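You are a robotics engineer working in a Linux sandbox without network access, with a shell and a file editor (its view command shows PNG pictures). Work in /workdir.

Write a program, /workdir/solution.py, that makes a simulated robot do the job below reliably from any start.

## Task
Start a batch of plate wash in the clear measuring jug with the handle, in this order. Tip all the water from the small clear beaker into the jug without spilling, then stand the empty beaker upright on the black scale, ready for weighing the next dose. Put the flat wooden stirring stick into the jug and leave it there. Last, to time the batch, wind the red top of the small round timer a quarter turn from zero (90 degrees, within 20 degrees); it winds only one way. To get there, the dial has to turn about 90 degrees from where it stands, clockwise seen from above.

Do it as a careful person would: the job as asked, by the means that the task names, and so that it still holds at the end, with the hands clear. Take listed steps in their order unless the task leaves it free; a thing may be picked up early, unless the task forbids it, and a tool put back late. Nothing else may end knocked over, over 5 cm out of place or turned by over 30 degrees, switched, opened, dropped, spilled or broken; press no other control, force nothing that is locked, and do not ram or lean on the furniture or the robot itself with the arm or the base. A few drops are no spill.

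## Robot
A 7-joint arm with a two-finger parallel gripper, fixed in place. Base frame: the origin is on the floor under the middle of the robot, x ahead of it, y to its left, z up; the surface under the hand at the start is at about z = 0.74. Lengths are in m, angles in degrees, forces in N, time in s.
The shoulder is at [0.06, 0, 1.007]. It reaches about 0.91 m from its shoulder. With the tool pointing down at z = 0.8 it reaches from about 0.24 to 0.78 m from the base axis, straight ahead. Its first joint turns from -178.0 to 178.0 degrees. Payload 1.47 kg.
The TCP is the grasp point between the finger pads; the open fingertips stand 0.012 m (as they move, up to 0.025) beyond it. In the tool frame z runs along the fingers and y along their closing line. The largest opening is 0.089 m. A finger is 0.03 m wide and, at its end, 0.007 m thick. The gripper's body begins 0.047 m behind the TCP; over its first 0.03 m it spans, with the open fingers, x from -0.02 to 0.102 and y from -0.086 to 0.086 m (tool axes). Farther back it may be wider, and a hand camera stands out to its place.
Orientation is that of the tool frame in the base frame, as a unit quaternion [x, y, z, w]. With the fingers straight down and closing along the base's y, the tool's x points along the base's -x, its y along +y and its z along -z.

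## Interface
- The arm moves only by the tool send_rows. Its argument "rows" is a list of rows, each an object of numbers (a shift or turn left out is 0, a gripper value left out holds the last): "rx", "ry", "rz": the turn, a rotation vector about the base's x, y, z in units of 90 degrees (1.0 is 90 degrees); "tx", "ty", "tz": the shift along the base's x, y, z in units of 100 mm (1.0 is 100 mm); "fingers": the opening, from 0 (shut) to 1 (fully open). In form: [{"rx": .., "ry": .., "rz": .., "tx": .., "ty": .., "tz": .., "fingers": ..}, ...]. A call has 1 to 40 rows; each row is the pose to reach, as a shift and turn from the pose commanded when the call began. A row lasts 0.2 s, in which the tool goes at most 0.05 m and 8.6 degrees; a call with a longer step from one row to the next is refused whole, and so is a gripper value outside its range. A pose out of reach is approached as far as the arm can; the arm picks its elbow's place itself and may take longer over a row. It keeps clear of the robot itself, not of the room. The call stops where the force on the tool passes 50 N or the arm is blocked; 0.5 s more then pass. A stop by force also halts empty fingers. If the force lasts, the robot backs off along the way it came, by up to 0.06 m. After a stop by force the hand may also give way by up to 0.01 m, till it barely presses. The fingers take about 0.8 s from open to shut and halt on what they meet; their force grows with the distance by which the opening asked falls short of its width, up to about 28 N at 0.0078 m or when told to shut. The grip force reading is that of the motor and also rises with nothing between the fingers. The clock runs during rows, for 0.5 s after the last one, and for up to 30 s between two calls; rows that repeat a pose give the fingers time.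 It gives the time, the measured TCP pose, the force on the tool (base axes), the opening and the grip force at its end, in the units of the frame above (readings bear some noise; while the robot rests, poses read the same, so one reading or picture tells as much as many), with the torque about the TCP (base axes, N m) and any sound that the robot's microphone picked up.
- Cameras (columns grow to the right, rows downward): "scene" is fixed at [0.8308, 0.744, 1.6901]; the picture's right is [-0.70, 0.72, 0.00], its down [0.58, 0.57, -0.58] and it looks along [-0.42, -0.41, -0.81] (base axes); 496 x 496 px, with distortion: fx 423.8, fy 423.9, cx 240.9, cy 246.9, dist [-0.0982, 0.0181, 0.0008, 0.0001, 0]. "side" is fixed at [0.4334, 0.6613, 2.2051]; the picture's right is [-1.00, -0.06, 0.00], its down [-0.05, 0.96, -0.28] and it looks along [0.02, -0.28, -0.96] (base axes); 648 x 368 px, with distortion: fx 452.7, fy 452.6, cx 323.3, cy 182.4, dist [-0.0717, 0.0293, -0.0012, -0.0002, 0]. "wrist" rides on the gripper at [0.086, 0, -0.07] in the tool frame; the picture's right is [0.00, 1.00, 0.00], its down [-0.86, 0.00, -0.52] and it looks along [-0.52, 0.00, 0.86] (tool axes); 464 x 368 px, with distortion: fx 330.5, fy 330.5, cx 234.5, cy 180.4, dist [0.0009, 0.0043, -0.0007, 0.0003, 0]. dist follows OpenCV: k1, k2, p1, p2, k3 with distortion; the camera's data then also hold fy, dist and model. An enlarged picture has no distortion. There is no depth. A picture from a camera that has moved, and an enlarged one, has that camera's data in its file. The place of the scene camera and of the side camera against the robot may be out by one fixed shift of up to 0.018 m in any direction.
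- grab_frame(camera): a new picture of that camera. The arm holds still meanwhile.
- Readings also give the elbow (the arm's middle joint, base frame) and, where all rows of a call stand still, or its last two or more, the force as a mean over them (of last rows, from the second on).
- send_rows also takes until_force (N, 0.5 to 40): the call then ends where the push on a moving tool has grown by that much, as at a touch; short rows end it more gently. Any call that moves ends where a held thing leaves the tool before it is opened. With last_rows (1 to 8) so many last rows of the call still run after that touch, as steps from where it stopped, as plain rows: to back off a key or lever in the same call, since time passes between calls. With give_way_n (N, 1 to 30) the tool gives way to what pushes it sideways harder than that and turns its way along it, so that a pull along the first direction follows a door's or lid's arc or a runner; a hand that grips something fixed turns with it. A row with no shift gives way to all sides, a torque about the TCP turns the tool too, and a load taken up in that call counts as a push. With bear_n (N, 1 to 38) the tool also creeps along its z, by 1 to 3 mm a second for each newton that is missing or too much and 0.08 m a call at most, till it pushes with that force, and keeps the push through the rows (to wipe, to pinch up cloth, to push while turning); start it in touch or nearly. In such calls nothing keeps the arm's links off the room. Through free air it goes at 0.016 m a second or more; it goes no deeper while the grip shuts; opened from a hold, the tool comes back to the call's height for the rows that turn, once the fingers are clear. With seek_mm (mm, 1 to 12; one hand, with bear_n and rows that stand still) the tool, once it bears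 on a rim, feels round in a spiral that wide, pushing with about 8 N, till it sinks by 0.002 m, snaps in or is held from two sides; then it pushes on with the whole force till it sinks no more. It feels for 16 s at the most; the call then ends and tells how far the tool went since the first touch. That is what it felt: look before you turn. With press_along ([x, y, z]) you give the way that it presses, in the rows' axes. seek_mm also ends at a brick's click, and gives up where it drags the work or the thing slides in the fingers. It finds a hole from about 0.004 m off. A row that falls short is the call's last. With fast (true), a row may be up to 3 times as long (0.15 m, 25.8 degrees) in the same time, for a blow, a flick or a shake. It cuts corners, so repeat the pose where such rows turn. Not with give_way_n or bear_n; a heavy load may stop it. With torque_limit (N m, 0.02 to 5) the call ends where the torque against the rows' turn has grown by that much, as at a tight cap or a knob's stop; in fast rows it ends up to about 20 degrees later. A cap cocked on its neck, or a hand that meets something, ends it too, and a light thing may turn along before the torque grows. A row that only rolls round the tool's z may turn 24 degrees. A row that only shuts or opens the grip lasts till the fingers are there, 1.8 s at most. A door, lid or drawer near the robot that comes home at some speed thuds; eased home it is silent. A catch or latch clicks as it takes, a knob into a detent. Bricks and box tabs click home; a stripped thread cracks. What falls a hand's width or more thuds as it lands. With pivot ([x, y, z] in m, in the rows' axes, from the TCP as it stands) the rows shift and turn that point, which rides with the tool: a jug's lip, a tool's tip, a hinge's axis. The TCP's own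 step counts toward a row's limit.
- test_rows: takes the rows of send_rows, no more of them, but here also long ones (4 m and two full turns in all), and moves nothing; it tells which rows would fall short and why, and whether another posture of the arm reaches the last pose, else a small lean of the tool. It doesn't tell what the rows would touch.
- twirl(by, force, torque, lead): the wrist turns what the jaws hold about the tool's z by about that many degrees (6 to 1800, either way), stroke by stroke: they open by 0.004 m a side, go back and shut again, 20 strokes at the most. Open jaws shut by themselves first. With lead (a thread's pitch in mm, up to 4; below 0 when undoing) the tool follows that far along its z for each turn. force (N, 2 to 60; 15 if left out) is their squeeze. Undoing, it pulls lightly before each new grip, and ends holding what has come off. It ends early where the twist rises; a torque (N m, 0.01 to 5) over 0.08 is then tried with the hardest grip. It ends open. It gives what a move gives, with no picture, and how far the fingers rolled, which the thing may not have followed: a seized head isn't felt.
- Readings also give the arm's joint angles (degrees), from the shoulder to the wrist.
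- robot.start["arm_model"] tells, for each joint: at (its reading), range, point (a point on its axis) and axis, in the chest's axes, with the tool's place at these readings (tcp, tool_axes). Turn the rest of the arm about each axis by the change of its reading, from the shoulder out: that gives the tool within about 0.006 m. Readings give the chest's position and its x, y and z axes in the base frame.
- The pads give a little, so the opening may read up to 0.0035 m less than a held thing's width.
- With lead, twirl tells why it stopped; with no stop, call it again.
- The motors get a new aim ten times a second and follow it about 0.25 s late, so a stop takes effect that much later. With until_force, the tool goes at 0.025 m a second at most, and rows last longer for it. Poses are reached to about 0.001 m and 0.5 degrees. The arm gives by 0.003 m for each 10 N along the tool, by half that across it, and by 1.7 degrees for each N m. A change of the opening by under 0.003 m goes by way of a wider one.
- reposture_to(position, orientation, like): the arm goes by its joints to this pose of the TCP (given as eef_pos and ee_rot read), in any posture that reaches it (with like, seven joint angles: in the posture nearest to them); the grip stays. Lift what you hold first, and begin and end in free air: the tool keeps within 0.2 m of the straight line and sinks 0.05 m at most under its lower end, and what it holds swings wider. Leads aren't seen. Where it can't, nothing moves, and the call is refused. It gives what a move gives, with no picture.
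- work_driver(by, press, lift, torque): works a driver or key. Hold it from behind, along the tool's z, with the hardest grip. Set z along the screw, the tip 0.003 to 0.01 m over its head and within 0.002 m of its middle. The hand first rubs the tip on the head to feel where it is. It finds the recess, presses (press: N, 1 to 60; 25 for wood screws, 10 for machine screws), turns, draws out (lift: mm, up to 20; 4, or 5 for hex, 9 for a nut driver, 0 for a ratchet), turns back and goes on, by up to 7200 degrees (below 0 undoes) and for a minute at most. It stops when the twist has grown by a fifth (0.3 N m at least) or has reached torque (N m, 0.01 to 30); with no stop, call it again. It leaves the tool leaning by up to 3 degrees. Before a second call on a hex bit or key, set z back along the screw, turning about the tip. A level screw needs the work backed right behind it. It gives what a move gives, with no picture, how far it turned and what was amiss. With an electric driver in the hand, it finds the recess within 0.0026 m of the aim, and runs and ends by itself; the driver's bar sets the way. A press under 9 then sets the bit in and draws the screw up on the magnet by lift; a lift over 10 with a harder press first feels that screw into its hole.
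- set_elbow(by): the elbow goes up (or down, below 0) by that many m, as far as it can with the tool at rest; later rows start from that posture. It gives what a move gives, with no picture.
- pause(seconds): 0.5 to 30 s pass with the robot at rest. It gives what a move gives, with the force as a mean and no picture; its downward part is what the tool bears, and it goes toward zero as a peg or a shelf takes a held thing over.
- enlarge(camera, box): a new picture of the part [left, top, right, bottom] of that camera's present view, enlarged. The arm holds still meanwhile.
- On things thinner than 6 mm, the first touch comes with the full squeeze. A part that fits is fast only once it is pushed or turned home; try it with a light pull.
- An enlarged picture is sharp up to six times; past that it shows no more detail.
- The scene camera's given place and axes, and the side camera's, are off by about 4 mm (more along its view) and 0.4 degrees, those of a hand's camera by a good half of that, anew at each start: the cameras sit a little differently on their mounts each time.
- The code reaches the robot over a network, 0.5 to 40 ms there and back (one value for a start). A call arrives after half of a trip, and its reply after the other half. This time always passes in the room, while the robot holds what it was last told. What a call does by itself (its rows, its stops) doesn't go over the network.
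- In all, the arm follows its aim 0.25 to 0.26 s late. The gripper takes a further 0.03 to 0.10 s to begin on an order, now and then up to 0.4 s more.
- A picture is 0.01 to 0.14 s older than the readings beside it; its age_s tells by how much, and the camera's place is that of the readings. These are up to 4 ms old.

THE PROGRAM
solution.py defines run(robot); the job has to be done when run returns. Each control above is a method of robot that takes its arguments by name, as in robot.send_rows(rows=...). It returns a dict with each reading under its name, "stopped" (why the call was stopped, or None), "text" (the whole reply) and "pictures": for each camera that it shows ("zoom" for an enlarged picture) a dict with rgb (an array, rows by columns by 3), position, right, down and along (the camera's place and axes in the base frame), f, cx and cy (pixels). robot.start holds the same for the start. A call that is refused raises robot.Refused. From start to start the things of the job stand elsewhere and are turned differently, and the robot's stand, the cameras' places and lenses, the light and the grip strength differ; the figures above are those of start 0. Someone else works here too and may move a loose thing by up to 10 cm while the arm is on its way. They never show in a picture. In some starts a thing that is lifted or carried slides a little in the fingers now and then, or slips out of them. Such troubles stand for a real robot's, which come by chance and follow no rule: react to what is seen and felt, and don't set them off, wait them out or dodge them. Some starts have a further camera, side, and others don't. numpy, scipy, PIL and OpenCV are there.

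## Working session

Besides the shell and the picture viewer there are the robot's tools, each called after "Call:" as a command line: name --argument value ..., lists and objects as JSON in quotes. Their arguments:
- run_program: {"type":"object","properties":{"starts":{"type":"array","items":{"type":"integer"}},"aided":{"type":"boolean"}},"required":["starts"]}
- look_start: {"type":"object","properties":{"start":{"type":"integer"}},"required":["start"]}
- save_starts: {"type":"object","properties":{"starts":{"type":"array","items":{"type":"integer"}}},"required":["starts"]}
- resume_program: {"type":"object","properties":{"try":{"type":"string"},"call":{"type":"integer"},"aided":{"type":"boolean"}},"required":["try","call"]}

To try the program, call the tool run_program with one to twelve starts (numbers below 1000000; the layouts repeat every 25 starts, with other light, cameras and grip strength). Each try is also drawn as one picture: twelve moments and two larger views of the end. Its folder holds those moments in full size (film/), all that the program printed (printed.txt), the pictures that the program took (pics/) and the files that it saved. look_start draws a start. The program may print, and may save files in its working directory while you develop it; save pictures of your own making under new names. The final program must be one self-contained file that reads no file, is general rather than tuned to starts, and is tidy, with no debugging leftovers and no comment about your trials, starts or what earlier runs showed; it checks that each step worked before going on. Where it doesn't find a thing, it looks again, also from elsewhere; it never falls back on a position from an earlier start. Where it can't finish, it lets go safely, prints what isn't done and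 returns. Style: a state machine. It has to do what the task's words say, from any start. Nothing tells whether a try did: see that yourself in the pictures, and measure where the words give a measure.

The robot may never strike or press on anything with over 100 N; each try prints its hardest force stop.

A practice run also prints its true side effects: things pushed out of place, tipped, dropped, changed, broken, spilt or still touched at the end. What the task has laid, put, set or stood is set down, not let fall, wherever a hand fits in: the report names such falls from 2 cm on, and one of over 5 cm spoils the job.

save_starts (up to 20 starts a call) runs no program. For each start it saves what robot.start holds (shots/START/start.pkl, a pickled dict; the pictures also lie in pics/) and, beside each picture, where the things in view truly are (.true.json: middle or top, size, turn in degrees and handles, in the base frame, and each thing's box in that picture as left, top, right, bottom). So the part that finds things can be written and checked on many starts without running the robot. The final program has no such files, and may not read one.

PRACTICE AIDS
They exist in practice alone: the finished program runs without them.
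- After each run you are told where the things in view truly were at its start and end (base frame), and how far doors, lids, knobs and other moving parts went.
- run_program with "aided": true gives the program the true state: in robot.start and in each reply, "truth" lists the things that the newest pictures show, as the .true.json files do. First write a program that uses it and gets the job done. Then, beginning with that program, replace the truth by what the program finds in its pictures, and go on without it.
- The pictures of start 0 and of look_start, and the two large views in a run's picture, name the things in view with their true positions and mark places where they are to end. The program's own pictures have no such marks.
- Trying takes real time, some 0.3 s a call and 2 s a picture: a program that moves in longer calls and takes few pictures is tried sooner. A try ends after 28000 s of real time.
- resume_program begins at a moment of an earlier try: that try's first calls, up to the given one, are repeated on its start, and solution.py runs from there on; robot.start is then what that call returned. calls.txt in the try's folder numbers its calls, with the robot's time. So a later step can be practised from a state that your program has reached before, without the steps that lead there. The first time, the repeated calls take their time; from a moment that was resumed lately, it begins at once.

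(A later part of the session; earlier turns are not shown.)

```bash
cd /workdir && ls && ls src dev && wc -l src/* && cat src/00_head.py src/10_arm.py
```

```text
dev
pics
runs
shots
solution.py
src
start0
dev:
base0.py
build0.sh
calib.pkl
calib.py
calib2.py
corr.pkl
data.py
exp1.py
exp2.py
fing.py
gripview.py
job0.py
kin_test.py
lib.py
m.png
m1.png
m2.png
m3.png
maskview.py
meanview.py
meas.py
mont.py
o1.txt
o2.txt
ortho_all.py
plan_test.py
plan_test2.py
shots.py
show.py
src_old
stub_sight.py
summ.py
t_beak.py
t_bias.py
t_bottle.py
t_close.py
t_hold.py
t_jug.py
t_survey.py

src:
00_head.py
10_arm.py
20_plan.py
30_hand.py
40_sight.py
50_job.py
  141 src/00_head.py
  187 src/10_arm.py
  291 src/20_plan.py
  111 src/30_hand.py
  328 src/40_sight.py
  267 src/50_job.py
 1325 total
"""Start a batch of plate wash: pour the beaker into the jug, stand it on the scale, put the stick
into the jug and wind the timer a quarter turn.

Poses are 4 x 4 matrices in the base frame; lengths are in m and angles in degrees. Most helpers
take whole stacks of poses, so that many ways of doing a step can be rated at once.
"""
from dataclasses import dataclass

import cv2
import numpy as np
from scipy import fft
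from scipy.spatial.transform import Rotation

X, Y, Z = np.eye(3)

# The robot.
FULL_OPENING = 0.089
PAD_HALF_WIDTH = 0.016
SHOULDER = np.array([0.06, 0.0, 1.007])
MAST = (-0.10, 0.18, 0.035, 2.0)            # x, y, radius, top
COLUMN = (0.06, 0.0, 0.065, 1.06)

# The things of the job. Heights count from the table.
TABLE = 0.74
BEAKER_RADIUS, BEAKER_HEIGHT = 0.0355, 0.095
JUG_RADIUS, JUG_HEIGHT = 0.06, 0.145
SCALE_HEIGHT = 0.018
STICK_LENGTH, STICK_WIDTH, STICK_THICKNESS = 0.25, 0.022, 0.005
TIMER_RADIUS, TIMER_BASE, TIMER_HEIGHT = 0.031, 0.034, 0.062
BOTTLE_RADIUS, BOTTLE_HEIGHT = 0.04, 0.27


# ---------------------------------------------------------------- geometry

def heading(angle):
    angle = np.radians(angle)
    return np.stack([np.cos(angle), np.sin(angle), np.zeros_like(angle)], -1)


def bearing(point):
    """Direction of a point as seen from the shoulder."""
    return np.degrees(np.arctan2(point[..., 1] - SHOULDER[1], point[..., 0] - SHOULDER[0]))


def wrap(angle):
    return (angle + 180) % 360 - 180


def norm(vector):
    return np.linalg.norm(vector, axis=-1)


def shift(vector):
    vector = np.asarray(vector, float)
    pose = np.tile(np.eye(4), vector.shape[:-1] + (1, 1))
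    pose[..., :3, 3] = vector
    return pose


def turn(axis, angle=1.0):
    vector = np.asarray(axis, float) * np.radians(angle)[..., None]
    pose = shift(np.zeros_like(vector))
    matrices = Rotation.from_rotvec(vector.reshape(-1, 3)).as_matrix()
    pose[..., :3, :3] = matrices.reshape(vector.shape + (3,))
    return pose


def place(pose):
    return pose[..., :3, 3]


def apply(pose, points):
    return points @ np.swapaxes(pose[..., :3, :3], -1, -2) + pose[..., None, :3, 3]


def inverse(pose):
    return np.linalg.inv(pose)


def turn_between(a, b):
    """Rotation vector, about the base's axes, that takes pose a's orientation to pose b's."""
    matrices = b[..., :3, :3] @ np.swapaxes(a[..., :3, :3], -1, -2)
    vectors = Rotation.from_matrix(matrices.reshape(-1, 3, 3)).as_rotvec(degrees=True)
    return vectors.reshape(matrices.shape[:-1])


def blend(a, b, share):
    share = np.asarray(share)[..., None]
    pose = turn(turn_between(a, b) * share) @ a
    pose[..., :3, 3] = place(a) + (place(b) - place(a)) * share
    return pose


def line(a, b, steps):
    """Poses on the straight way from a to b, without a."""
    return blend(a[..., None, :, :], b[..., None, :, :], np.linspace(0, 1, steps + 1)[1:])


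def about_shoulder(angle):
    return shift(SHOULDER) @ turn(Z, angle) @ shift(-SHOULDER)


def sweep(a, b, steps):
    """Like line, but round the robot's column."""
    start, end = np.broadcast_arrays(bearing(place(a)), bearing(place(b)))
    radial = line(about_shoulder(-start) @ a, about_shoulder(-end) @ b, steps)
    return about_shoulder(np.linspace(start, end, steps + 1, axis=-1)[..., 1:]) @ radial


def chain(*paths):
    stack = np.broadcast_shapes(*(path.shape[:-3] for path in paths))
    return np.concatenate([np.broadcast_to(p, stack + p.shape[-3:]) for p in paths], -3)


def pointing(azimuth, pitch):
    """The tool pointing towards an azimuth and down by a pitch, with its camera on top."""
    level = np.eye(4)
    level[:3, :3] = np.column_stack([Z, -Y, X])
    return turn(Z, azimuth) @ turn(Y, pitch) @ level


def combinations(*ranges):
    return [axis.ravel().astype(float) for axis in np.meshgrid(*ranges, indexing="ij")]


def excess(value, free, limit):
    """Cost of a value: 0 up to free, 1 at limit and infinite beyond it."""
    share = np.maximum((value - free) / (limit - free), 0)
    return np.where(share <= 1, share ** 2, np.inf)


@dataclass
class Thing:
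    """Where a thing stands: the middle of its foot and the direction of its own x axis."""
    foot: np.ndarray
    yaw: float = 0.0

    @property
    def pose(self):
        return shift(self.foot) @ turn(Z, self.yaw)


# ---------------------------------------------------------------- the arm and what it must avoid

HAND_CAMERA = shift([0.086, 0, -0.0704]) @ turn(Y, -31.13) @ turn(Z, 90.0)


def finger_reach(opening):
    """How far the fingertips stand beyond the TCP; they swing forward as they close."""
    return np.sqrt(0.055 ** 2 - (0.0355 - (FULL_OPENING - opening) / 2) ** 2) - 0.030


def hand_balls(opening):
    """The hand as balls (x, y, z, radius) in the tool frame; the fingertips come first."""
    tip, half = finger_reach(opening), opening / 2
    finger = [(x, half + 0.007, tip - back, 0.009)
              for back in (0.008, 0.024) for x in (-0.008, 0.008)]
    finger += [(0, half + 0.012, tip - 0.044, 0.016), (0, half + 0.031, 1.4 * tip - 0.083, 0.017),
               (0, 0.033, -0.068, 0.025), (0, 0.024, -0.100, 0.033), (0, 0.012, -0.135, 0.042)]
    balls = [(x, side * y, z, r) for x, y, z, r in finger for side in (-1, 1)]
    balls += [(0, 0, -0.068, 0.025), (-0.042, 0, -0.100, 0.027), (0.093, 0, -0.082, 0.023),
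              (0.060, 0, -0.108, 0.014), (0, 0, -0.175, 0.055)]
    return np.array(balls)


def beaker_balls():
    """The beaker's wall as balls, in a frame at the middle of its rim."""
    angle, depth = combinations(np.arange(0, 360, 45), np.linspace(0.006, BEAKER_HEIGHT - 0.006, 4))
    centres = heading(angle) * (BEAKER_RADIUS - 0.007) - depth[:, None] * Z
    return np.column_stack([centres, np.full(len(centres), 0.009)])


def stick_balls():
    along = np.linspace(-1, 1, 9) * (STICK_LENGTH / 2 - 0.008)
    return np.column_stack([along[:, None] * X, np.full(len(along), STICK_WIDTH / 2)])


def moved_balls(pose, balls):
    centres = apply(pose, balls[:, :3])
    return np.concatenate([centres, np.broadcast_to(balls[:, 3:], centres.shape[:-1] + (1,))], -1)


POSTS = {                                   # each thing as upright posts: x, y, radius, height
    "beaker": [(0, 0, BEAKER_RADIUS + 0.003, BEAKER_HEIGHT)],
    "jug": [(0, 0, JUG_RADIUS + 0.001, JUG_HEIGHT), (-0.05, 0, 0.026, JUG_HEIGHT),
            (0.078, 0, 0.021, JUG_HEIGHT - 0.012)],
    "scale": [(0.02, 0, 0.1, SCALE_HEIGHT), (-0.06, 0, 0.1, SCALE_HEIGHT)],
    "stick": [(x, 0, 0.02, STICK_THICKNESS) for x in np.linspace(-0.11, 0.11, 6)],
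    "leaning stick": [(0.06, 0, 0.025, 0.185), (0.09, 0, 0.025, 0.22)],
    "timer": [(0, 0, TIMER_RADIUS + 0.001, TIMER_HEIGHT)],
    "bottle": [(0, 0, BOTTLE_RADIUS + 0.015, BOTTLE_HEIGHT)],
}


def posts_of(things, without=()):
    posts = [(*apply(thing.pose, np.array([[x, y, 0]]))[0, :2], radius, thing.foot[2] + height)
             for name, thing in things.items() if name not in without
             for x, y, radius, height in POSTS[name]]
    return np.array(posts).reshape(-1, 4)


def gaps(balls, posts):
    """Gap between each ball and the nearest post, up to 0.05."""
    flat = balls.reshape(-1, 4).astype(np.float32)
    result = np.full(len(flat), 0.05, np.float32)
    bottom = flat[:, 2] - flat[:, 3]
    for x, y, radius, top in posts:
        low = np.flatnonzero(bottom < top + 0.05)
        ball = flat[low]
        beside, above = np.hypot(ball[:, 0] - x, ball[:, 1] - y) - radius, ball[:, 2] - top
        gap = np.where((beside > 0) & (above > 0), np.hypot(beside, above), np.maximum(beside, above))
        result[low] = np.minimum(result[low], gap - ball[:, 3])
    return result.reshape(balls.shape[:-1])


class Kinematics:
    """Foretells the arm's postures: like the robot, it moves the joints as little as it can."""

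    def __init__(self, start):
        model = start["arm_model"]
        chest = shift(start["chest position"])
        chest[:3, :3] = np.transpose(start["chest axes"])
        axes = np.array(model["axis"]) @ chest[:3, :3].T
        self.axes = axes / norm(axes)[:, None]
        self.points = apply(chest, np.array(model["point"]))
        self.zero = np.array(model["at"])
        self.low, self.high = np.transpose(model["range"])
        self.tool = shift(model["tcp"])
        self.tool[:3, :3] = Rotation.from_matrix(np.transpose(model["tool_axes"])).as_matrix()
        self.tool = chest @ self.tool
        self.cross = np.cross(np.eye(3), self.axes[:, None])

    def forward(self, joints):
        """The tool's pose, and a point on each joint's axis with that axis."""
        angles = np.radians(joints - self.zero)[..., None, None]
        turns = np.eye(3) + np.sin(angles) * self.cross + (1 - np.cos(angles)) * (self.cross @ self.cross)
        rotation, points, axes = turns[..., 0, :, :], [], []
        point = np.broadcast_to(self.points[0], joints.shape[:-1] + (3,))
        links = np.diff(np.vstack([self.points, place(self.tool)]), axis=0)
        for i in range(7):
            if i:
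                rotation = rotation @ turns[..., i, :, :]
            points.append(point)
            axes.append(rotation @ self.axes[i])
            point = point + rotation @ links[i]
        pose = shift(point)
        pose[..., :3, :3] = rotation @ self.tool[:3, :3]
        return pose, np.stack(points, -2), np.stack(axes, -2)

    def solve(self, joints, goal, rounds, free=np.ones(7)):
        """Joints near the given ones that reach the goal, and the miss before the last round."""
        for _ in range(rounds):
            pose, points, axes = self.forward(joints)
            twist = np.cross(pose[..., :3, :3], goal[..., :3, :3], axis=-2).sum(-1) / 2
            error = np.concatenate([place(goal) - place(pose), twist], -1)
            rates = np.concatenate([np.cross(axes, place(pose)[..., None, :] - points), axes], -1)
            rates = rates * free[:, None]
            square = np.swapaxes(rates, -1, -2) @ rates + 1e-5 * np.eye(6)
            step = np.degrees(rates @ np.linalg.solve(square, error[..., None]))[..., 0]
            joints = joints + step / np.maximum(np.abs(step).max(-1, keepdims=True) / 25, 1)
        facing = np.sum(pose[..., :3, :3] * goal[..., :3, :3], (-1, -2)) > 2
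        return joints, np.where(facing, norm(error[..., :3]) + 0.1 * norm(error[..., 3:]), 1.0)

    def postures(self, goals):
        """Elbow-up postures that reach the goals, each with the index of its goal."""
        seeds = np.array([(-swing / 2, 10, swing, 100, roll, bend, 0.0) for swing in (0, -45, 45)
                          for roll, bend in ((0, 60), (0, -40), (90, 60), (-90, 60))])
        index, seed = (a.astype(int) for a in combinations(range(len(goals)), range(len(seeds))))
        joints, goals = seeds[seed], goals[index]
        joints[:, 0] += bearing(place(goals))
        seen = inverse(self.forward(joints)[0]) @ goals
        joints[:, 6] = np.degrees(np.arctan2(seen[:, 1, 0] - seen[:, 0, 1], seen[:, 0, 0] + seen[:, 1, 1]))
        joints, miss = self.solve(joints, goals, 20, free=np.array([1.0, 1, 0, 1, 1, 1, 1]))
        joints = wrap(joints)
        good = np.flatnonzero((miss < 1e-4) & np.isfinite(self.strain(joints)))
        keys = np.column_stack([index[good], np.round(joints[good] / 5)])
        good = good[np.unique(keys, axis=0, return_index=True)[1]]
        return joints[good], index[good]

    def track(self, joints, path):
        """The postures along each path, from the given start."""
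        joints = np.broadcast_to(joints, path.shape[:-3] + (7,))
        trail, worst = [joints], 0.0
        for step in range(path.shape[-3]):
            joints, miss = self.solve(joints, path[..., step, :, :], 3)
            trail.append(joints)
            worst = np.maximum(worst, miss)
        return np.stack(trail, -2), worst

    def strain(self, joints):
        """Cost of coming near a joint's stop, a straight or folded elbow or a lowered shoulder."""
        margin = np.minimum(joints - self.low, self.high - joints).min(-1)
        return (excess(margin, 30, 5) + excess(joints[..., 3], 60, 33) + excess(joints[..., 3], 140, 165)
                + excess(np.abs(joints[..., 1]), 70, 110))

    def arm_balls(self, joints):
        """The arm from the elbow to the wrist as balls; the three round the wrist come last."""
        pose, points, _ = self.forward(joints)
        elbow, wrist = points[..., 3, :], points[..., 5, :]
        centres = [elbow + share * (wrist - elbow) for share in (0, 0.25, 0.5, 0.75, 1)]
        centres += [place(pose) - back * pose[..., :3, 2] for back in (0.225, 0.275)]
        radii = np.array([0.08, 0.08, 0.07, 0.07, 0.07, 0.048, 0.048])
        centres = np.stack(centres, -2)
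        return np.concatenate([centres, np.broadcast_to(radii[:, None], centres.shape[:-1] + (1,))], -1)

    def arm_cost(self, trail, posts):
        balls = self.arm_balls(trail)
        gap = np.minimum(gaps(balls, np.vstack([posts, MAST])), balls[..., 2] - balls[..., 3] - TABLE)
        gap = np.minimum(gap.min((-1, -2)), gaps(balls[..., -3:, :], [COLUMN]).min((-1, -2)))
        return self.strain(trail).max(-1) + excess(gap, 0.045, 0.008)

    def rate(self, joints, path, posts):
        """What it costs the arm to follow each path, and the posture in which it ends."""
        trail, miss = self.track(joints, path)
        jump = np.abs(np.diff(trail, axis=-2)).max((-1, -2))
        cost = excess(miss, 0.001, 0.002) + excess(jump, 10, 28) + self.arm_cost(trail[..., 1:, :], posts)
        return cost, trail[..., -1, :]


def hand_cost(path, opening, posts, load=None):
    """Cost of the hand, and of what it holds, passing near the posts or the table."""
    balls = moved_balls(path, hand_balls(opening))
    gap = gaps(balls, np.vstack([posts, MAST, COLUMN])).min((-1, -2))
    gap = np.minimum(gap, (balls[..., 8:, 2] - balls[..., 8:, 3]).min((-1, -2)) - TABLE)
    if load is not None:
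        gap = np.minimum(gap, gaps(moved_balls(path, load), np.vstack([posts, COLUMN])).min((-1, -2)))
    return excess(gap, 0.025, 0.005)
```

```bash
cd /workdir && cat src/20_plan.py src/30_hand.py
```

```text
# ---------------------------------------------------------------- planning

CARRY_HEIGHT = TABLE + JUG_HEIGHT + 0.035   # of the beaker's foot
FULL_TILT = 112
TILTS = np.arange(0, FULL_TILT + 1, 8)
STICK_OPENING = 0.05
STICK_STUB = 0.030                          # from the grip to the stick's near end
STICK_LEAN = 30
STICK_ROCK = 16
STICK_LIFT = JUG_HEIGHT + 0.04


@dataclass
class Plan:
    """One way of doing a step: the posture it begins in, its poses and its cost."""
    cost: float
    joints: np.ndarray
    poses: dict


def best_of(cost, joints, **poses):
    if not np.isfinite(cost).any():
        return None
    i = np.argmin(cost)
    return Plan(cost[i], joints[i], {name: value[i] for name, value in poses.items()})


def cheapest(cost, count, groups=None):
    """Indices of the lowest finite costs, at most count in each group."""
    order = np.argsort(cost)
    order = order[np.isfinite(cost[order])]
    if groups is None:
        return order[:count]
    kept = [order[groups[order] == group][:count] for group in np.unique(groups)]
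    return np.concatenate(kept) if kept else order


def raised(pose, height):
    """The pose lifted to a height, and drawn in as far as a stretched arm needs that."""
    here = place(pose)
    inward = 0.4 * np.maximum(norm((here - SHOULDER)[..., :2]) - 0.62, 0)
    return shift((height - here[..., 2:]) * Z - inward[..., None] * heading(bearing(here))) @ pose


def backed(pose, back, up):
    return shift(up * Z) @ pose @ shift(-back * Z)


def rocked(grasp, azimuth, angle):
    """A hand on the table, rocked over its fingertips' edge so that it points towards an azimuth."""
    edge = place(grasp @ shift(finger_reach(STICK_WIDTH) * Z)) - PAD_HALF_WIDTH * heading(azimuth)
    return shift(edge) @ turn(heading(azimuth + 90), -angle) @ shift(-edge) @ grasp


def beaker_grip(pitch):
    """The tool's pose in an upright frame at the middle of the beaker's rim."""
    return shift([-0.007, 0, -0.026]) @ pointing(0 * pitch, pitch)


def pour_path(grip, side, facing, jug):
    """Poses that tip the beaker about its lip, as low over the jug as the hand allows.

    The beaker tips towards `side` of its own frame, which is the azimuth `facing` in the room;
    the lip stays a little short of the jug's middle, and on the near side of a far jug.
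    """
    lip = shift(-BEAKER_RADIUS * X) @ turn(Z, -side)
    tipped = turn(Y, TILTS) @ lip[:, None]
    balls = np.concatenate([moved_balls(tipped @ grip[:, None], hand_balls(2 * BEAKER_RADIUS)),
                            moved_balls(tipped, beaker_balls())], -2)
    inward = np.clip(0.3 * (norm((jug.foot - SHOULDER)[:2]) - 0.8), 0, 0.024) * heading(bearing(jug.foot))
    frame = shift(jug.foot + JUG_HEIGHT * Z - inward) @ turn(Z, facing) @ shift(-0.012 * X)
    height = np.full(tipped.shape[:2], 0.02)
    for x, y, radius, top in posts_of({"jug": jug}):
        post = apply(inverse(frame), np.array([[x, y, top]]))[:, None]
        beside = np.maximum(norm((balls[..., :3] - post)[..., :2]) - radius, 0)
        reach = balls[..., 3] + 0.016
        rise = post[..., 2] + np.sqrt(np.maximum(reach ** 2 - beside ** 2, 0)) - balls[..., 2]
        height = np.maximum(height, np.where(beside < reach, rise, 0).max(-1))
    height[:, 0] = np.maximum(height[:, 0], CARRY_HEIGHT + BEAKER_HEIGHT - TABLE - JUG_HEIGHT)
    for _ in range(3):
        height[:, 1:] = np.maximum(height[:, 1:], height[:, :-1] - 0.012)
        height[:, :-1] = np.maximum(height[:, :-1], height[:, 1:] - 0.012)
    return frame[:, None] @ shift(height[..., None] * Z) @ tipped @ grip[:, None], height


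class Planner:
    """Rates many ways of doing each step and picks the one with the most room to spare."""

    def __init__(self, kinematics, things):
        self.kinematics, self.things = kinematics, things

    def posts(self, *without):
        return posts_of(self.things, without)

    def onward(self, joints, path, cost, posts, count, groups=None):
        """Adds the arm's cost to the most promising paths; the others are given up."""
        chosen = cheapest(cost, count, groups)
        total, end = np.full(len(cost), np.inf), np.array(np.broadcast_to(joints, (len(cost), 7)))
        if len(chosen):
            total[chosen], end[chosen] = self.kinematics.rate(end[chosen], path[chosen], posts)
        return total + cost, end

    def entries(self, path, cost, posts):
        """Postures from which to follow each path: costs, first and last postures, path indices."""
        usable = np.flatnonzero(np.isfinite(cost))
        if not len(usable):
            return np.zeros(0), np.zeros((0, 7)), np.zeros((0, 7)), usable
        joints, index = self.kinematics.postures(path[usable, 0])
        index = usable[index]
        habit = 0.15 * np.abs(joints[:, 2]) / 45 + 0.3 * (joints[:, 4] / 135) ** 2 + 0.5 * (joints[:, 5] < 0)
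        cost, end = self.onward(joints, path[index], cost[index] + habit, posts, 3000)
        return cost, joints, end, index

    def view(self, target, distance, joints, avoid=None):
        """A posture in which the hand camera looks at a point from as far overhead as it can."""
        middle = bearing(target)
        azimuth, pitch = combinations(middle + np.arange(-60, 61, 20), [62, 52, 42, 32, 22])
        camera = shift([0.086, 0, -0.07]) @ turn(Y, -28.0)
        pose = shift(target) @ pointing(azimuth, pitch + 28) @ shift(-distance * Z) @ inverse(camera)
        cost = hand_cost(pose[:, None], FULL_OPENING, self.posts())
        cost += (62 - pitch) / 30 + np.abs(azimuth - middle) / 200
        if avoid is not None:
            cost += 3.0 * (norm(turn_between(avoid, pose)) < 35)
        cost, entry, _, index = self.entries(pose[:, None], cost, self.posts())
        return best_of(cost + np.abs(entry - joints).max(-1) / 400, entry, pose=pose[index])

    def take_beaker(self):
        """A grip on the beaker from which it can also be poured and stood on the scale."""
        beaker = self.things["beaker"]
        azimuth, pitch = combinations(bearing(beaker.foot) + np.arange(-120, 121, 15), [20, 30, 40, 50])
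        grip = beaker_grip(pitch)
        grasp = shift(beaker.foot + BEAKER_HEIGHT * Z) @ turn(Z, azimuth) @ grip
        near = backed(grasp, 0.04, 0.03)
        hover = raised(near, TABLE + 0.26)
        lifted = shift((CARRY_HEIGHT - beaker.foot[2]) * Z) @ grasp
        path = chain(hover[:, None], line(hover, near, 5), line(near, grasp, 2), line(grasp, lifted, 6))
        posts = self.posts("beaker")
        cost = hand_cost(path, FULL_OPENING, posts) + np.abs(pitch - 35) / 50
        cost, entry, joints, index = self.entries(path, cost, posts)
        spout = wrap(beaker.yaw + 180 - azimuth[index])
        kept = cheapest(cost, 1, index * 2 + (entry[:, 5] > 0))
        kept = kept[cheapest((cost + 0.3 * (np.abs(spout) > 75))[kept], 7, pitch[index[kept]])]
        if not len(kept):
            return None
        held = index[kept]
        pours = self.pours(joints[kept], lifted[held], grip[held], spout[kept], 100)
        pour_cost, pour_joints, pour, which = pours
        pour_cost = pour_cost + cost[kept][which]
        best = cheapest(pour_cost, 2, which)
        best = best[cheapest(pour_cost[best], 24)]
        if not len(best):
            return None
        stand_cost, _, origin = self.stands(pour_joints[best], pour[best, 0], grip[held[which[best]]])
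        row = kept[which[best][origin]]
        return best_of(stand_cost + pour_cost[best][origin], entry[row],
                       hover=hover[index[row]], near=near[index[row]], grasp=grasp[index[row]])

    def pours(self, joints, start, grip, spout, count):
        """Ways to carry the beaker to the jug, tip it and right it, for each of several holds."""
        jug, posts = self.things["jug"], self.posts("beaker", "jug")
        which, offset, side = combinations(range(len(start)), np.arange(-120, 121, 15),
                                           [-90, -75, -60, -40, -20, 0, 20, 40, 60, 75, 90])
        which = which.astype(int)
        facing = bearing(jug.foot) + offset + side
        pour, height = pour_path(grip[which], side, facing, jug)
        wrist = place(pour) - 0.247 * pour[..., :3, 2]
        cost = (excess(norm(wrist - SHOULDER).max(-1), 0.62, 0.73) / 2
                + excess(wrist[..., 2].min(-1), TABLE + 0.25, TABLE + 0.1) / 2
                + excess(np.abs(side), 40, 95) + 8 * height[:, TILTS >= 56].mean(-1)
                + 0.6 * np.minimum(np.abs(wrap(side - spout[which])) / 45, 1))
        chosen = cheapest(cost, count, which)
        which, pour, cost = which[chosen], pour[chosen], cost[chosen]
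        path = chain(sweep(start[which], pour[:, 0], 16), pour[:, 1:], pour[:, -3::-2])
        cost = cost + hand_cost(path[:, ::2], 2 * BEAKER_RADIUS, posts)
        cost, end = self.onward(joints[which], path, cost, self.posts("beaker"), len(cost))
        return cost, end, pour, which

    def stands(self, joints, start, grip, foot=None):
        """Ways to carry the beaker to the middle of the scale's pan and leave it there."""
        foot = self.things["scale"].foot + SCALE_HEIGHT * Z if foot is None else foot
        which, offset = combinations(range(len(start)), np.arange(-100, 101, 12.5))
        which, posts = which.astype(int), self.posts("beaker")
        down = shift(foot + BEAKER_HEIGHT * Z) @ turn(Z, bearing(foot) + offset) @ grip[which]
        low, away = shift(0.05 * Z) @ down, backed(down, 0.05, 0.03)
        above, clear = raised(down, place(down)[:, 2:] + CARRY_HEIGHT - foot[2]), raised(away, TABLE + 0.26)
        path = chain(sweep(start[which], above, 16), line(above, low, 4), line(low, down, 2),
                     line(down, away, 2), line(away, clear, 4))
        cost = hand_cost(path[:, 15:], FULL_OPENING, posts) + np.abs(offset) / 400
        rim = path[:, 15:21] @ inverse(grip[which])[:, None]
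        cost += excess(gaps(moved_balls(rim, beaker_balls()), self.posts("beaker", "scale")).min((-1, -2)),
                       0.02, 0.0)
        cost, _ = self.onward(joints[which], path, cost, posts, len(cost))
        return cost, dict(above=above, low=low, down=down), which

    def pour(self, joints, start, grip, spout):
        """How to pour the held beaker, such that the scale can be reached afterwards."""
        cost, end, pour, _ = self.pours(joints[None], start[None], grip[None], np.array([spout]), 200)
        best = cheapest(cost, 12)
        if not len(best):
            return None
        stand_cost, _, which = self.stands(end[best], pour[best, 0], np.tile(grip, (len(best), 1, 1)))
        row = best[which]
        return best_of(cost[row] + np.minimum(stand_cost, 20), end[row], pour=pour[row])

    def stand(self, joints, start, grip, foot=None):
        cost, poses, _ = self.stands(joints[None], start[None], grip[None], foot)
        return best_of(cost, np.tile(joints, (len(cost), 1)), **poses)

    def take_stick(self):
        """A grip across the stick near one end, with which it can also be leant in the jug.

        Only the fingertips get hold of a stick that lies flat, so the hand then rocks back over
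        their edge: the table turns the stick deeper in between the pads.
        """
        stick, posts = self.things["stick"], self.posts("stick")
        end, flip, style = combinations([0, 180], [0, 180], range(5))
        pitch, rock = np.array([(90, STICK_ROCK), (90, 0), (75, 0), (60, 0), (45, 0)], float)[style.astype(int)].T
        corner = np.column_stack([PAD_HALF_WIDTH * (pitch < 90), 0 * pitch,
                                  np.full(len(pitch), -finger_reach(STICK_WIDTH))])
        hold = shift((STICK_LENGTH / 2 - STICK_STUB) * X)
        grasp = stick.pose @ turn(Z, end) @ hold @ pointing(flip, pitch) @ shift(corner)
        seated = rocked(grasp, stick.yaw + end, rock)
        grip = inverse(stick.pose @ turn(Z, end)) @ seated
        near, lifted = backed(grasp, 0.02, 0.04), shift(STICK_LIFT * Z) @ seated
        hover = raised(near, TABLE + 0.26)
        path = chain(hover[:, None], line(hover, near, 6), line(near, grasp, 2), line(grasp, seated, 3),
                     line(seated, lifted, 6))
        cost = hand_cost(path, STICK_OPENING, posts) + (90 - pitch) / 30 + 2.0 * (rock == 0)
        cost, entry, joints, index = self.entries(path, cost, posts)
        kept = cheapest(cost, 2, index)
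        kept = kept[cheapest(cost[kept], 14)]
        if not len(kept):
            return None
        lean_cost, _, which = self.leans(joints[kept], lifted[index[kept]], grip[index[kept]], 60)
        held = index[kept[which]]
        return best_of(cost[kept[which]] + lean_cost, entry[kept[which]], hover=hover[held], near=near[held],
                       grasp=grasp[held], end=end[held], rock=rock[held])

    def leans(self, joints, start, grip, count):
        """Ways to lower the stick, its -x end first, into the jug till it nearly rests on the rim."""
        jug, posts = self.things["jug"], self.posts("stick")
        which, azimuth, roll = combinations(range(len(start)), bearing(jug.foot) + np.arange(0, 360, 20),
                                            np.arange(0, 360, 30))
        which = which.astype(int)
        hang = turn(Y, STICK_LEAN - 90.0) @ turn(X, roll) @ shift(STICK_LENGTH / 2 * X) @ grip[which]
        above, inside, down = (shift(jug.foot) @ turn(Z, azimuth) @ shift(tip) @ hang for tip in
                               ([-0.015, 0, JUG_HEIGHT + 0.04], [-0.02, 0, 0.07], [-0.03, 0, 0.005]))
        wrist = place(above) - 0.247 * above[:, :3, 2]
        cost = (excess(norm(wrist - SHOULDER), 0.62, 0.73) / 2 + excess(wrist[:, 2], TABLE + 0.3, TABLE + 0.15)
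                + norm(turn_between(start[which], above)) / 200 + 0.5 * np.abs(np.sin(np.radians(roll)))
                + 0.3 * (np.abs(wrap(azimuth - jug.yaw - 180)) < 35))
        chosen = cheapest(cost, count, which)
        cost, which, roll, azimuth, above, inside, down = (
            value[chosen] for value in (cost, which, roll, azimuth, above, inside, down))
        away = backed(down, 0.05, 0.01)
        carry = sweep(start[which], above, 18)
        tip = place(carry @ inverse(grip[which])[:, None] @ shift(-STICK_LENGTH / 2 * X))
        carry[..., 2, 3] += np.maximum(np.minimum(tip[:, :1, 2], tip[:, -1:, 2]) - tip[..., 2], 0)
        path = chain(carry, line(above, inside, 4), line(inside, down, 3), line(down, away, 2),
                     line(away, raised(away, TABLE + 0.32), 3))
        stick = moved_balls(carry @ inverse(grip[which])[:, None], stick_balls())
        cost += excess(gaps(stick, np.vstack([posts, COLUMN, MAST])).min((-1, -2)), 0.03, 0.01)
        cost += hand_cost(path, STICK_OPENING, posts)
        cost, _ = self.onward(joints[which], path, cost, posts, len(cost))
        return cost, dict(carry=carry, inside=inside, down=down, azimuth=azimuth, roll=roll), which

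    def lean(self, joints, start, grip):
        cost, poses, _ = self.leans(joints[None], start[None], grip[None], 200)
        return best_of(cost, np.tile(joints, (len(cost), 1)), **poses)

    def wind(self, angle):
        """A grip on the timer's top that can turn it by that angle, or by an even part of it."""
        timer, posts = self.things["timer"], self.posts("timer")
        offset, pitch, parts = combinations(np.arange(-120, 121, 15), [90, 75, 60, 50, 40], [1, 2])
        stroke = angle / parts
        ahead = np.interp(pitch, [45, 65, 80, 90], [0.001, 0.006, 0.012, PAD_HALF_WIDTH])
        grip = (shift(-ahead[:, None] * X) @ pointing(0 * pitch, pitch)
                @ shift([PAD_HALF_WIDTH, 0, -finger_reach(2 * TIMER_RADIUS)]))
        start = bearing(timer.foot) + offset + stroke / 2
        azimuth = start[:, None] - stroke[:, None] * np.linspace(0, 1, 13)
        turning = shift(timer.foot + (TIMER_BASE + 0.003) * Z) @ turn(Z, azimuth) @ grip[:, None]
        near, away = (backed(turning[:, i], 0.035, 0.02) for i in (0, -1))
        hover, clear = (raised(pose, TABLE + 0.28) for pose in (near, away))
        path = chain(hover[:, None], line(hover, near, 6), turning, line(turning[:, -1], away, 2),
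                     line(away, clear, 6))
        cost = hand_cost(path, FULL_OPENING, posts) + (90 - pitch) / 40 + 1.2 * (parts - 1) + np.abs(offset) / 300
        cost, entry, _, index = self.entries(path, cost, posts)
        return best_of(cost, entry, hover=hover[index], near=near[index], grasp=turning[index, 0],
                       stroke=stroke[index])


# ---------------------------------------------------------------- moving

class Trouble(Exception):
    """A step did not work; the message says what was seen or felt."""


class Hand:
    """Moves the tool and keeps the newest readings."""

    def __init__(self, robot):
        self.robot = robot
        self.kinematics = Kinematics(robot.start)
        self.note(robot.start)

    def note(self, reply, aim=None):
        self.reply = reply
        self.joints = np.array(reply["joint angles"], float)
        self.opening = reply["grip_width"]
        self.pose = shift(reply["eef_pos"])
        self.pose[:3, :3] = Rotation.from_quat(reply["ee_rot"]).as_matrix()
        self.aim = aim if aim is not None and self.is_at(aim) else self.pose

    def is_at(self, pose):
        return norm(place(pose) - place(self.pose)) < 0.005 and norm(turn_between(pose, self.pose)) < 2.5

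    def rows(self, poses):
        values = np.column_stack([(place(poses) - place(self.aim)) * 10, turn_between(self.aim, poses) / 90])
        return [dict(zip(("tx", "ty", "tz", "rx", "ry", "rz"), row)) for row in values.tolist()]

    def follow(self, path, speed=0.15, spin=30.0, **options):
        """Goes through the poses with a soft start and stop; tells whether it got to the end."""
        path = chain(self.aim[None], path)
        rows = np.maximum(norm(np.diff(place(path), axis=0)) / speed,
                          norm(turn_between(path[:-1], path[1:])) / spin) / 0.2
        marks = np.concatenate([[0], np.cumsum(rows + 1e-6)])
        calls = int(np.ceil(marks[-1] / 36))
        for call in range(calls):
            count = int(np.ceil(marks[-1] / calls)) + 2
            pace = np.minimum(np.minimum(np.arange(1, count + 1), np.arange(count, 0, -1)), 3)
            along = (call + np.cumsum(pace) / pace.sum()) * marks[-1] / calls
            at = np.interp(along, marks, np.arange(len(path)))
            before = np.minimum(at.astype(int), len(path) - 2)
            poses = blend(path[before], path[before + 1], at - before)
            reply = self.robot.send_rows(rows=self.rows(poses), **options)
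            self.note(reply, None if reply["stopped"] else poses[-1])
            if reply["stopped"] or not self.is_at(poses[-1]):
                return False
        return True

    def go(self, *poses, **options):
        """Like follow, for moves that have to get to their end."""
        path = chain(*(np.reshape(pose, (-1, 4, 4)) for pose in poses))
        if not self.follow(path, **options):
            raise Trouble(f"a move ended early ({self.reply['stopped']})")

    def lower(self, depth, force):
        """Sinks till it touches something; tells whether it did."""
        arrived = self.follow((shift(-depth * Z) @ self.aim)[None], speed=0.012, until_force=force)
        return not arrived

    def fingers(self, opening):
        self.note(self.robot.send_rows(rows=[{"fingers": opening / FULL_OPENING}]), self.aim)

    def holds(self, width):
        return abs(self.opening - width) < 0.006 and self.reply["gripper_force"] > 8

    def weight(self, seconds=2.0):
        self.note(self.robot.pause(seconds=seconds), self.aim)
        return -self.reply["mean force"][2]

    def travel(self, goal, posts, load=None):
        """Goes by the joints to a posture, by way of a high one where things stand between."""
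        def high(joints):
            return np.array([bearing(place(self.kinematics.forward(joints)[0])), 0, 0, 90, 0, 70, joints[6]])

        def cost(trail):
            poses = self.kinematics.forward(trail)[0][3:-3]
            return (hand_cost(poses, self.opening, posts, load) + len(trail) / 60
                    + np.minimum(self.kinematics.arm_cost(trail[3:-3], posts), 10))

        start = self.joints
        ways = [[], [(high(start) + high(goal)) / 2], [high(start)], [high(goal)], [high(start), high(goal)]]
        trails = [np.vstack([np.linspace(a, b, 21) for a, b in zip([start] + way, way + [goal])])
                  for way in ways]
        costs = np.array([cost(trail) for trail in trails])
        for trail in [trails[i] for i in cheapest(costs, 5)] or trails[-1:]:
            try:
                for leg in trail.reshape(-1, 21, 7):
                    self.reposture(leg)
                return
            except self.robot.Refused:
                if norm(self.joints - start) > 1:
                    break
        raise Trouble("the arm found no way to its next posture")

    def reposture(self, trail):
        """Follows a straight line of postures, in parts where the tool would swing wide."""
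        poses = self.kinematics.forward(trail)[0]
        places = place(poses)
        swing = norm(places - np.linspace(places[0], places[-1], len(trail))).max()
        if len(trail) > 3 and (swing > 0.1 or places[:, 2].min() < places[[0, -1], 2].min() - 0.03):
            self.reposture(trail[:len(trail) // 2 + 1])
            self.reposture(trail[len(trail) // 2:])
        elif np.abs(trail[-1] - self.joints).max() > 0.3:
            quaternion = Rotation.from_matrix(poses[-1, :3, :3]).as_quat()
            self.note(self.robot.reposture_to(position=places[-1].tolist(), orientation=quaternion.tolist(),
                                              like=trail[-1].tolist()), poses[-1])
            if self.reply["stopped"]:
                raise Trouble(f"a move ended early ({self.reply['stopped']})")
```

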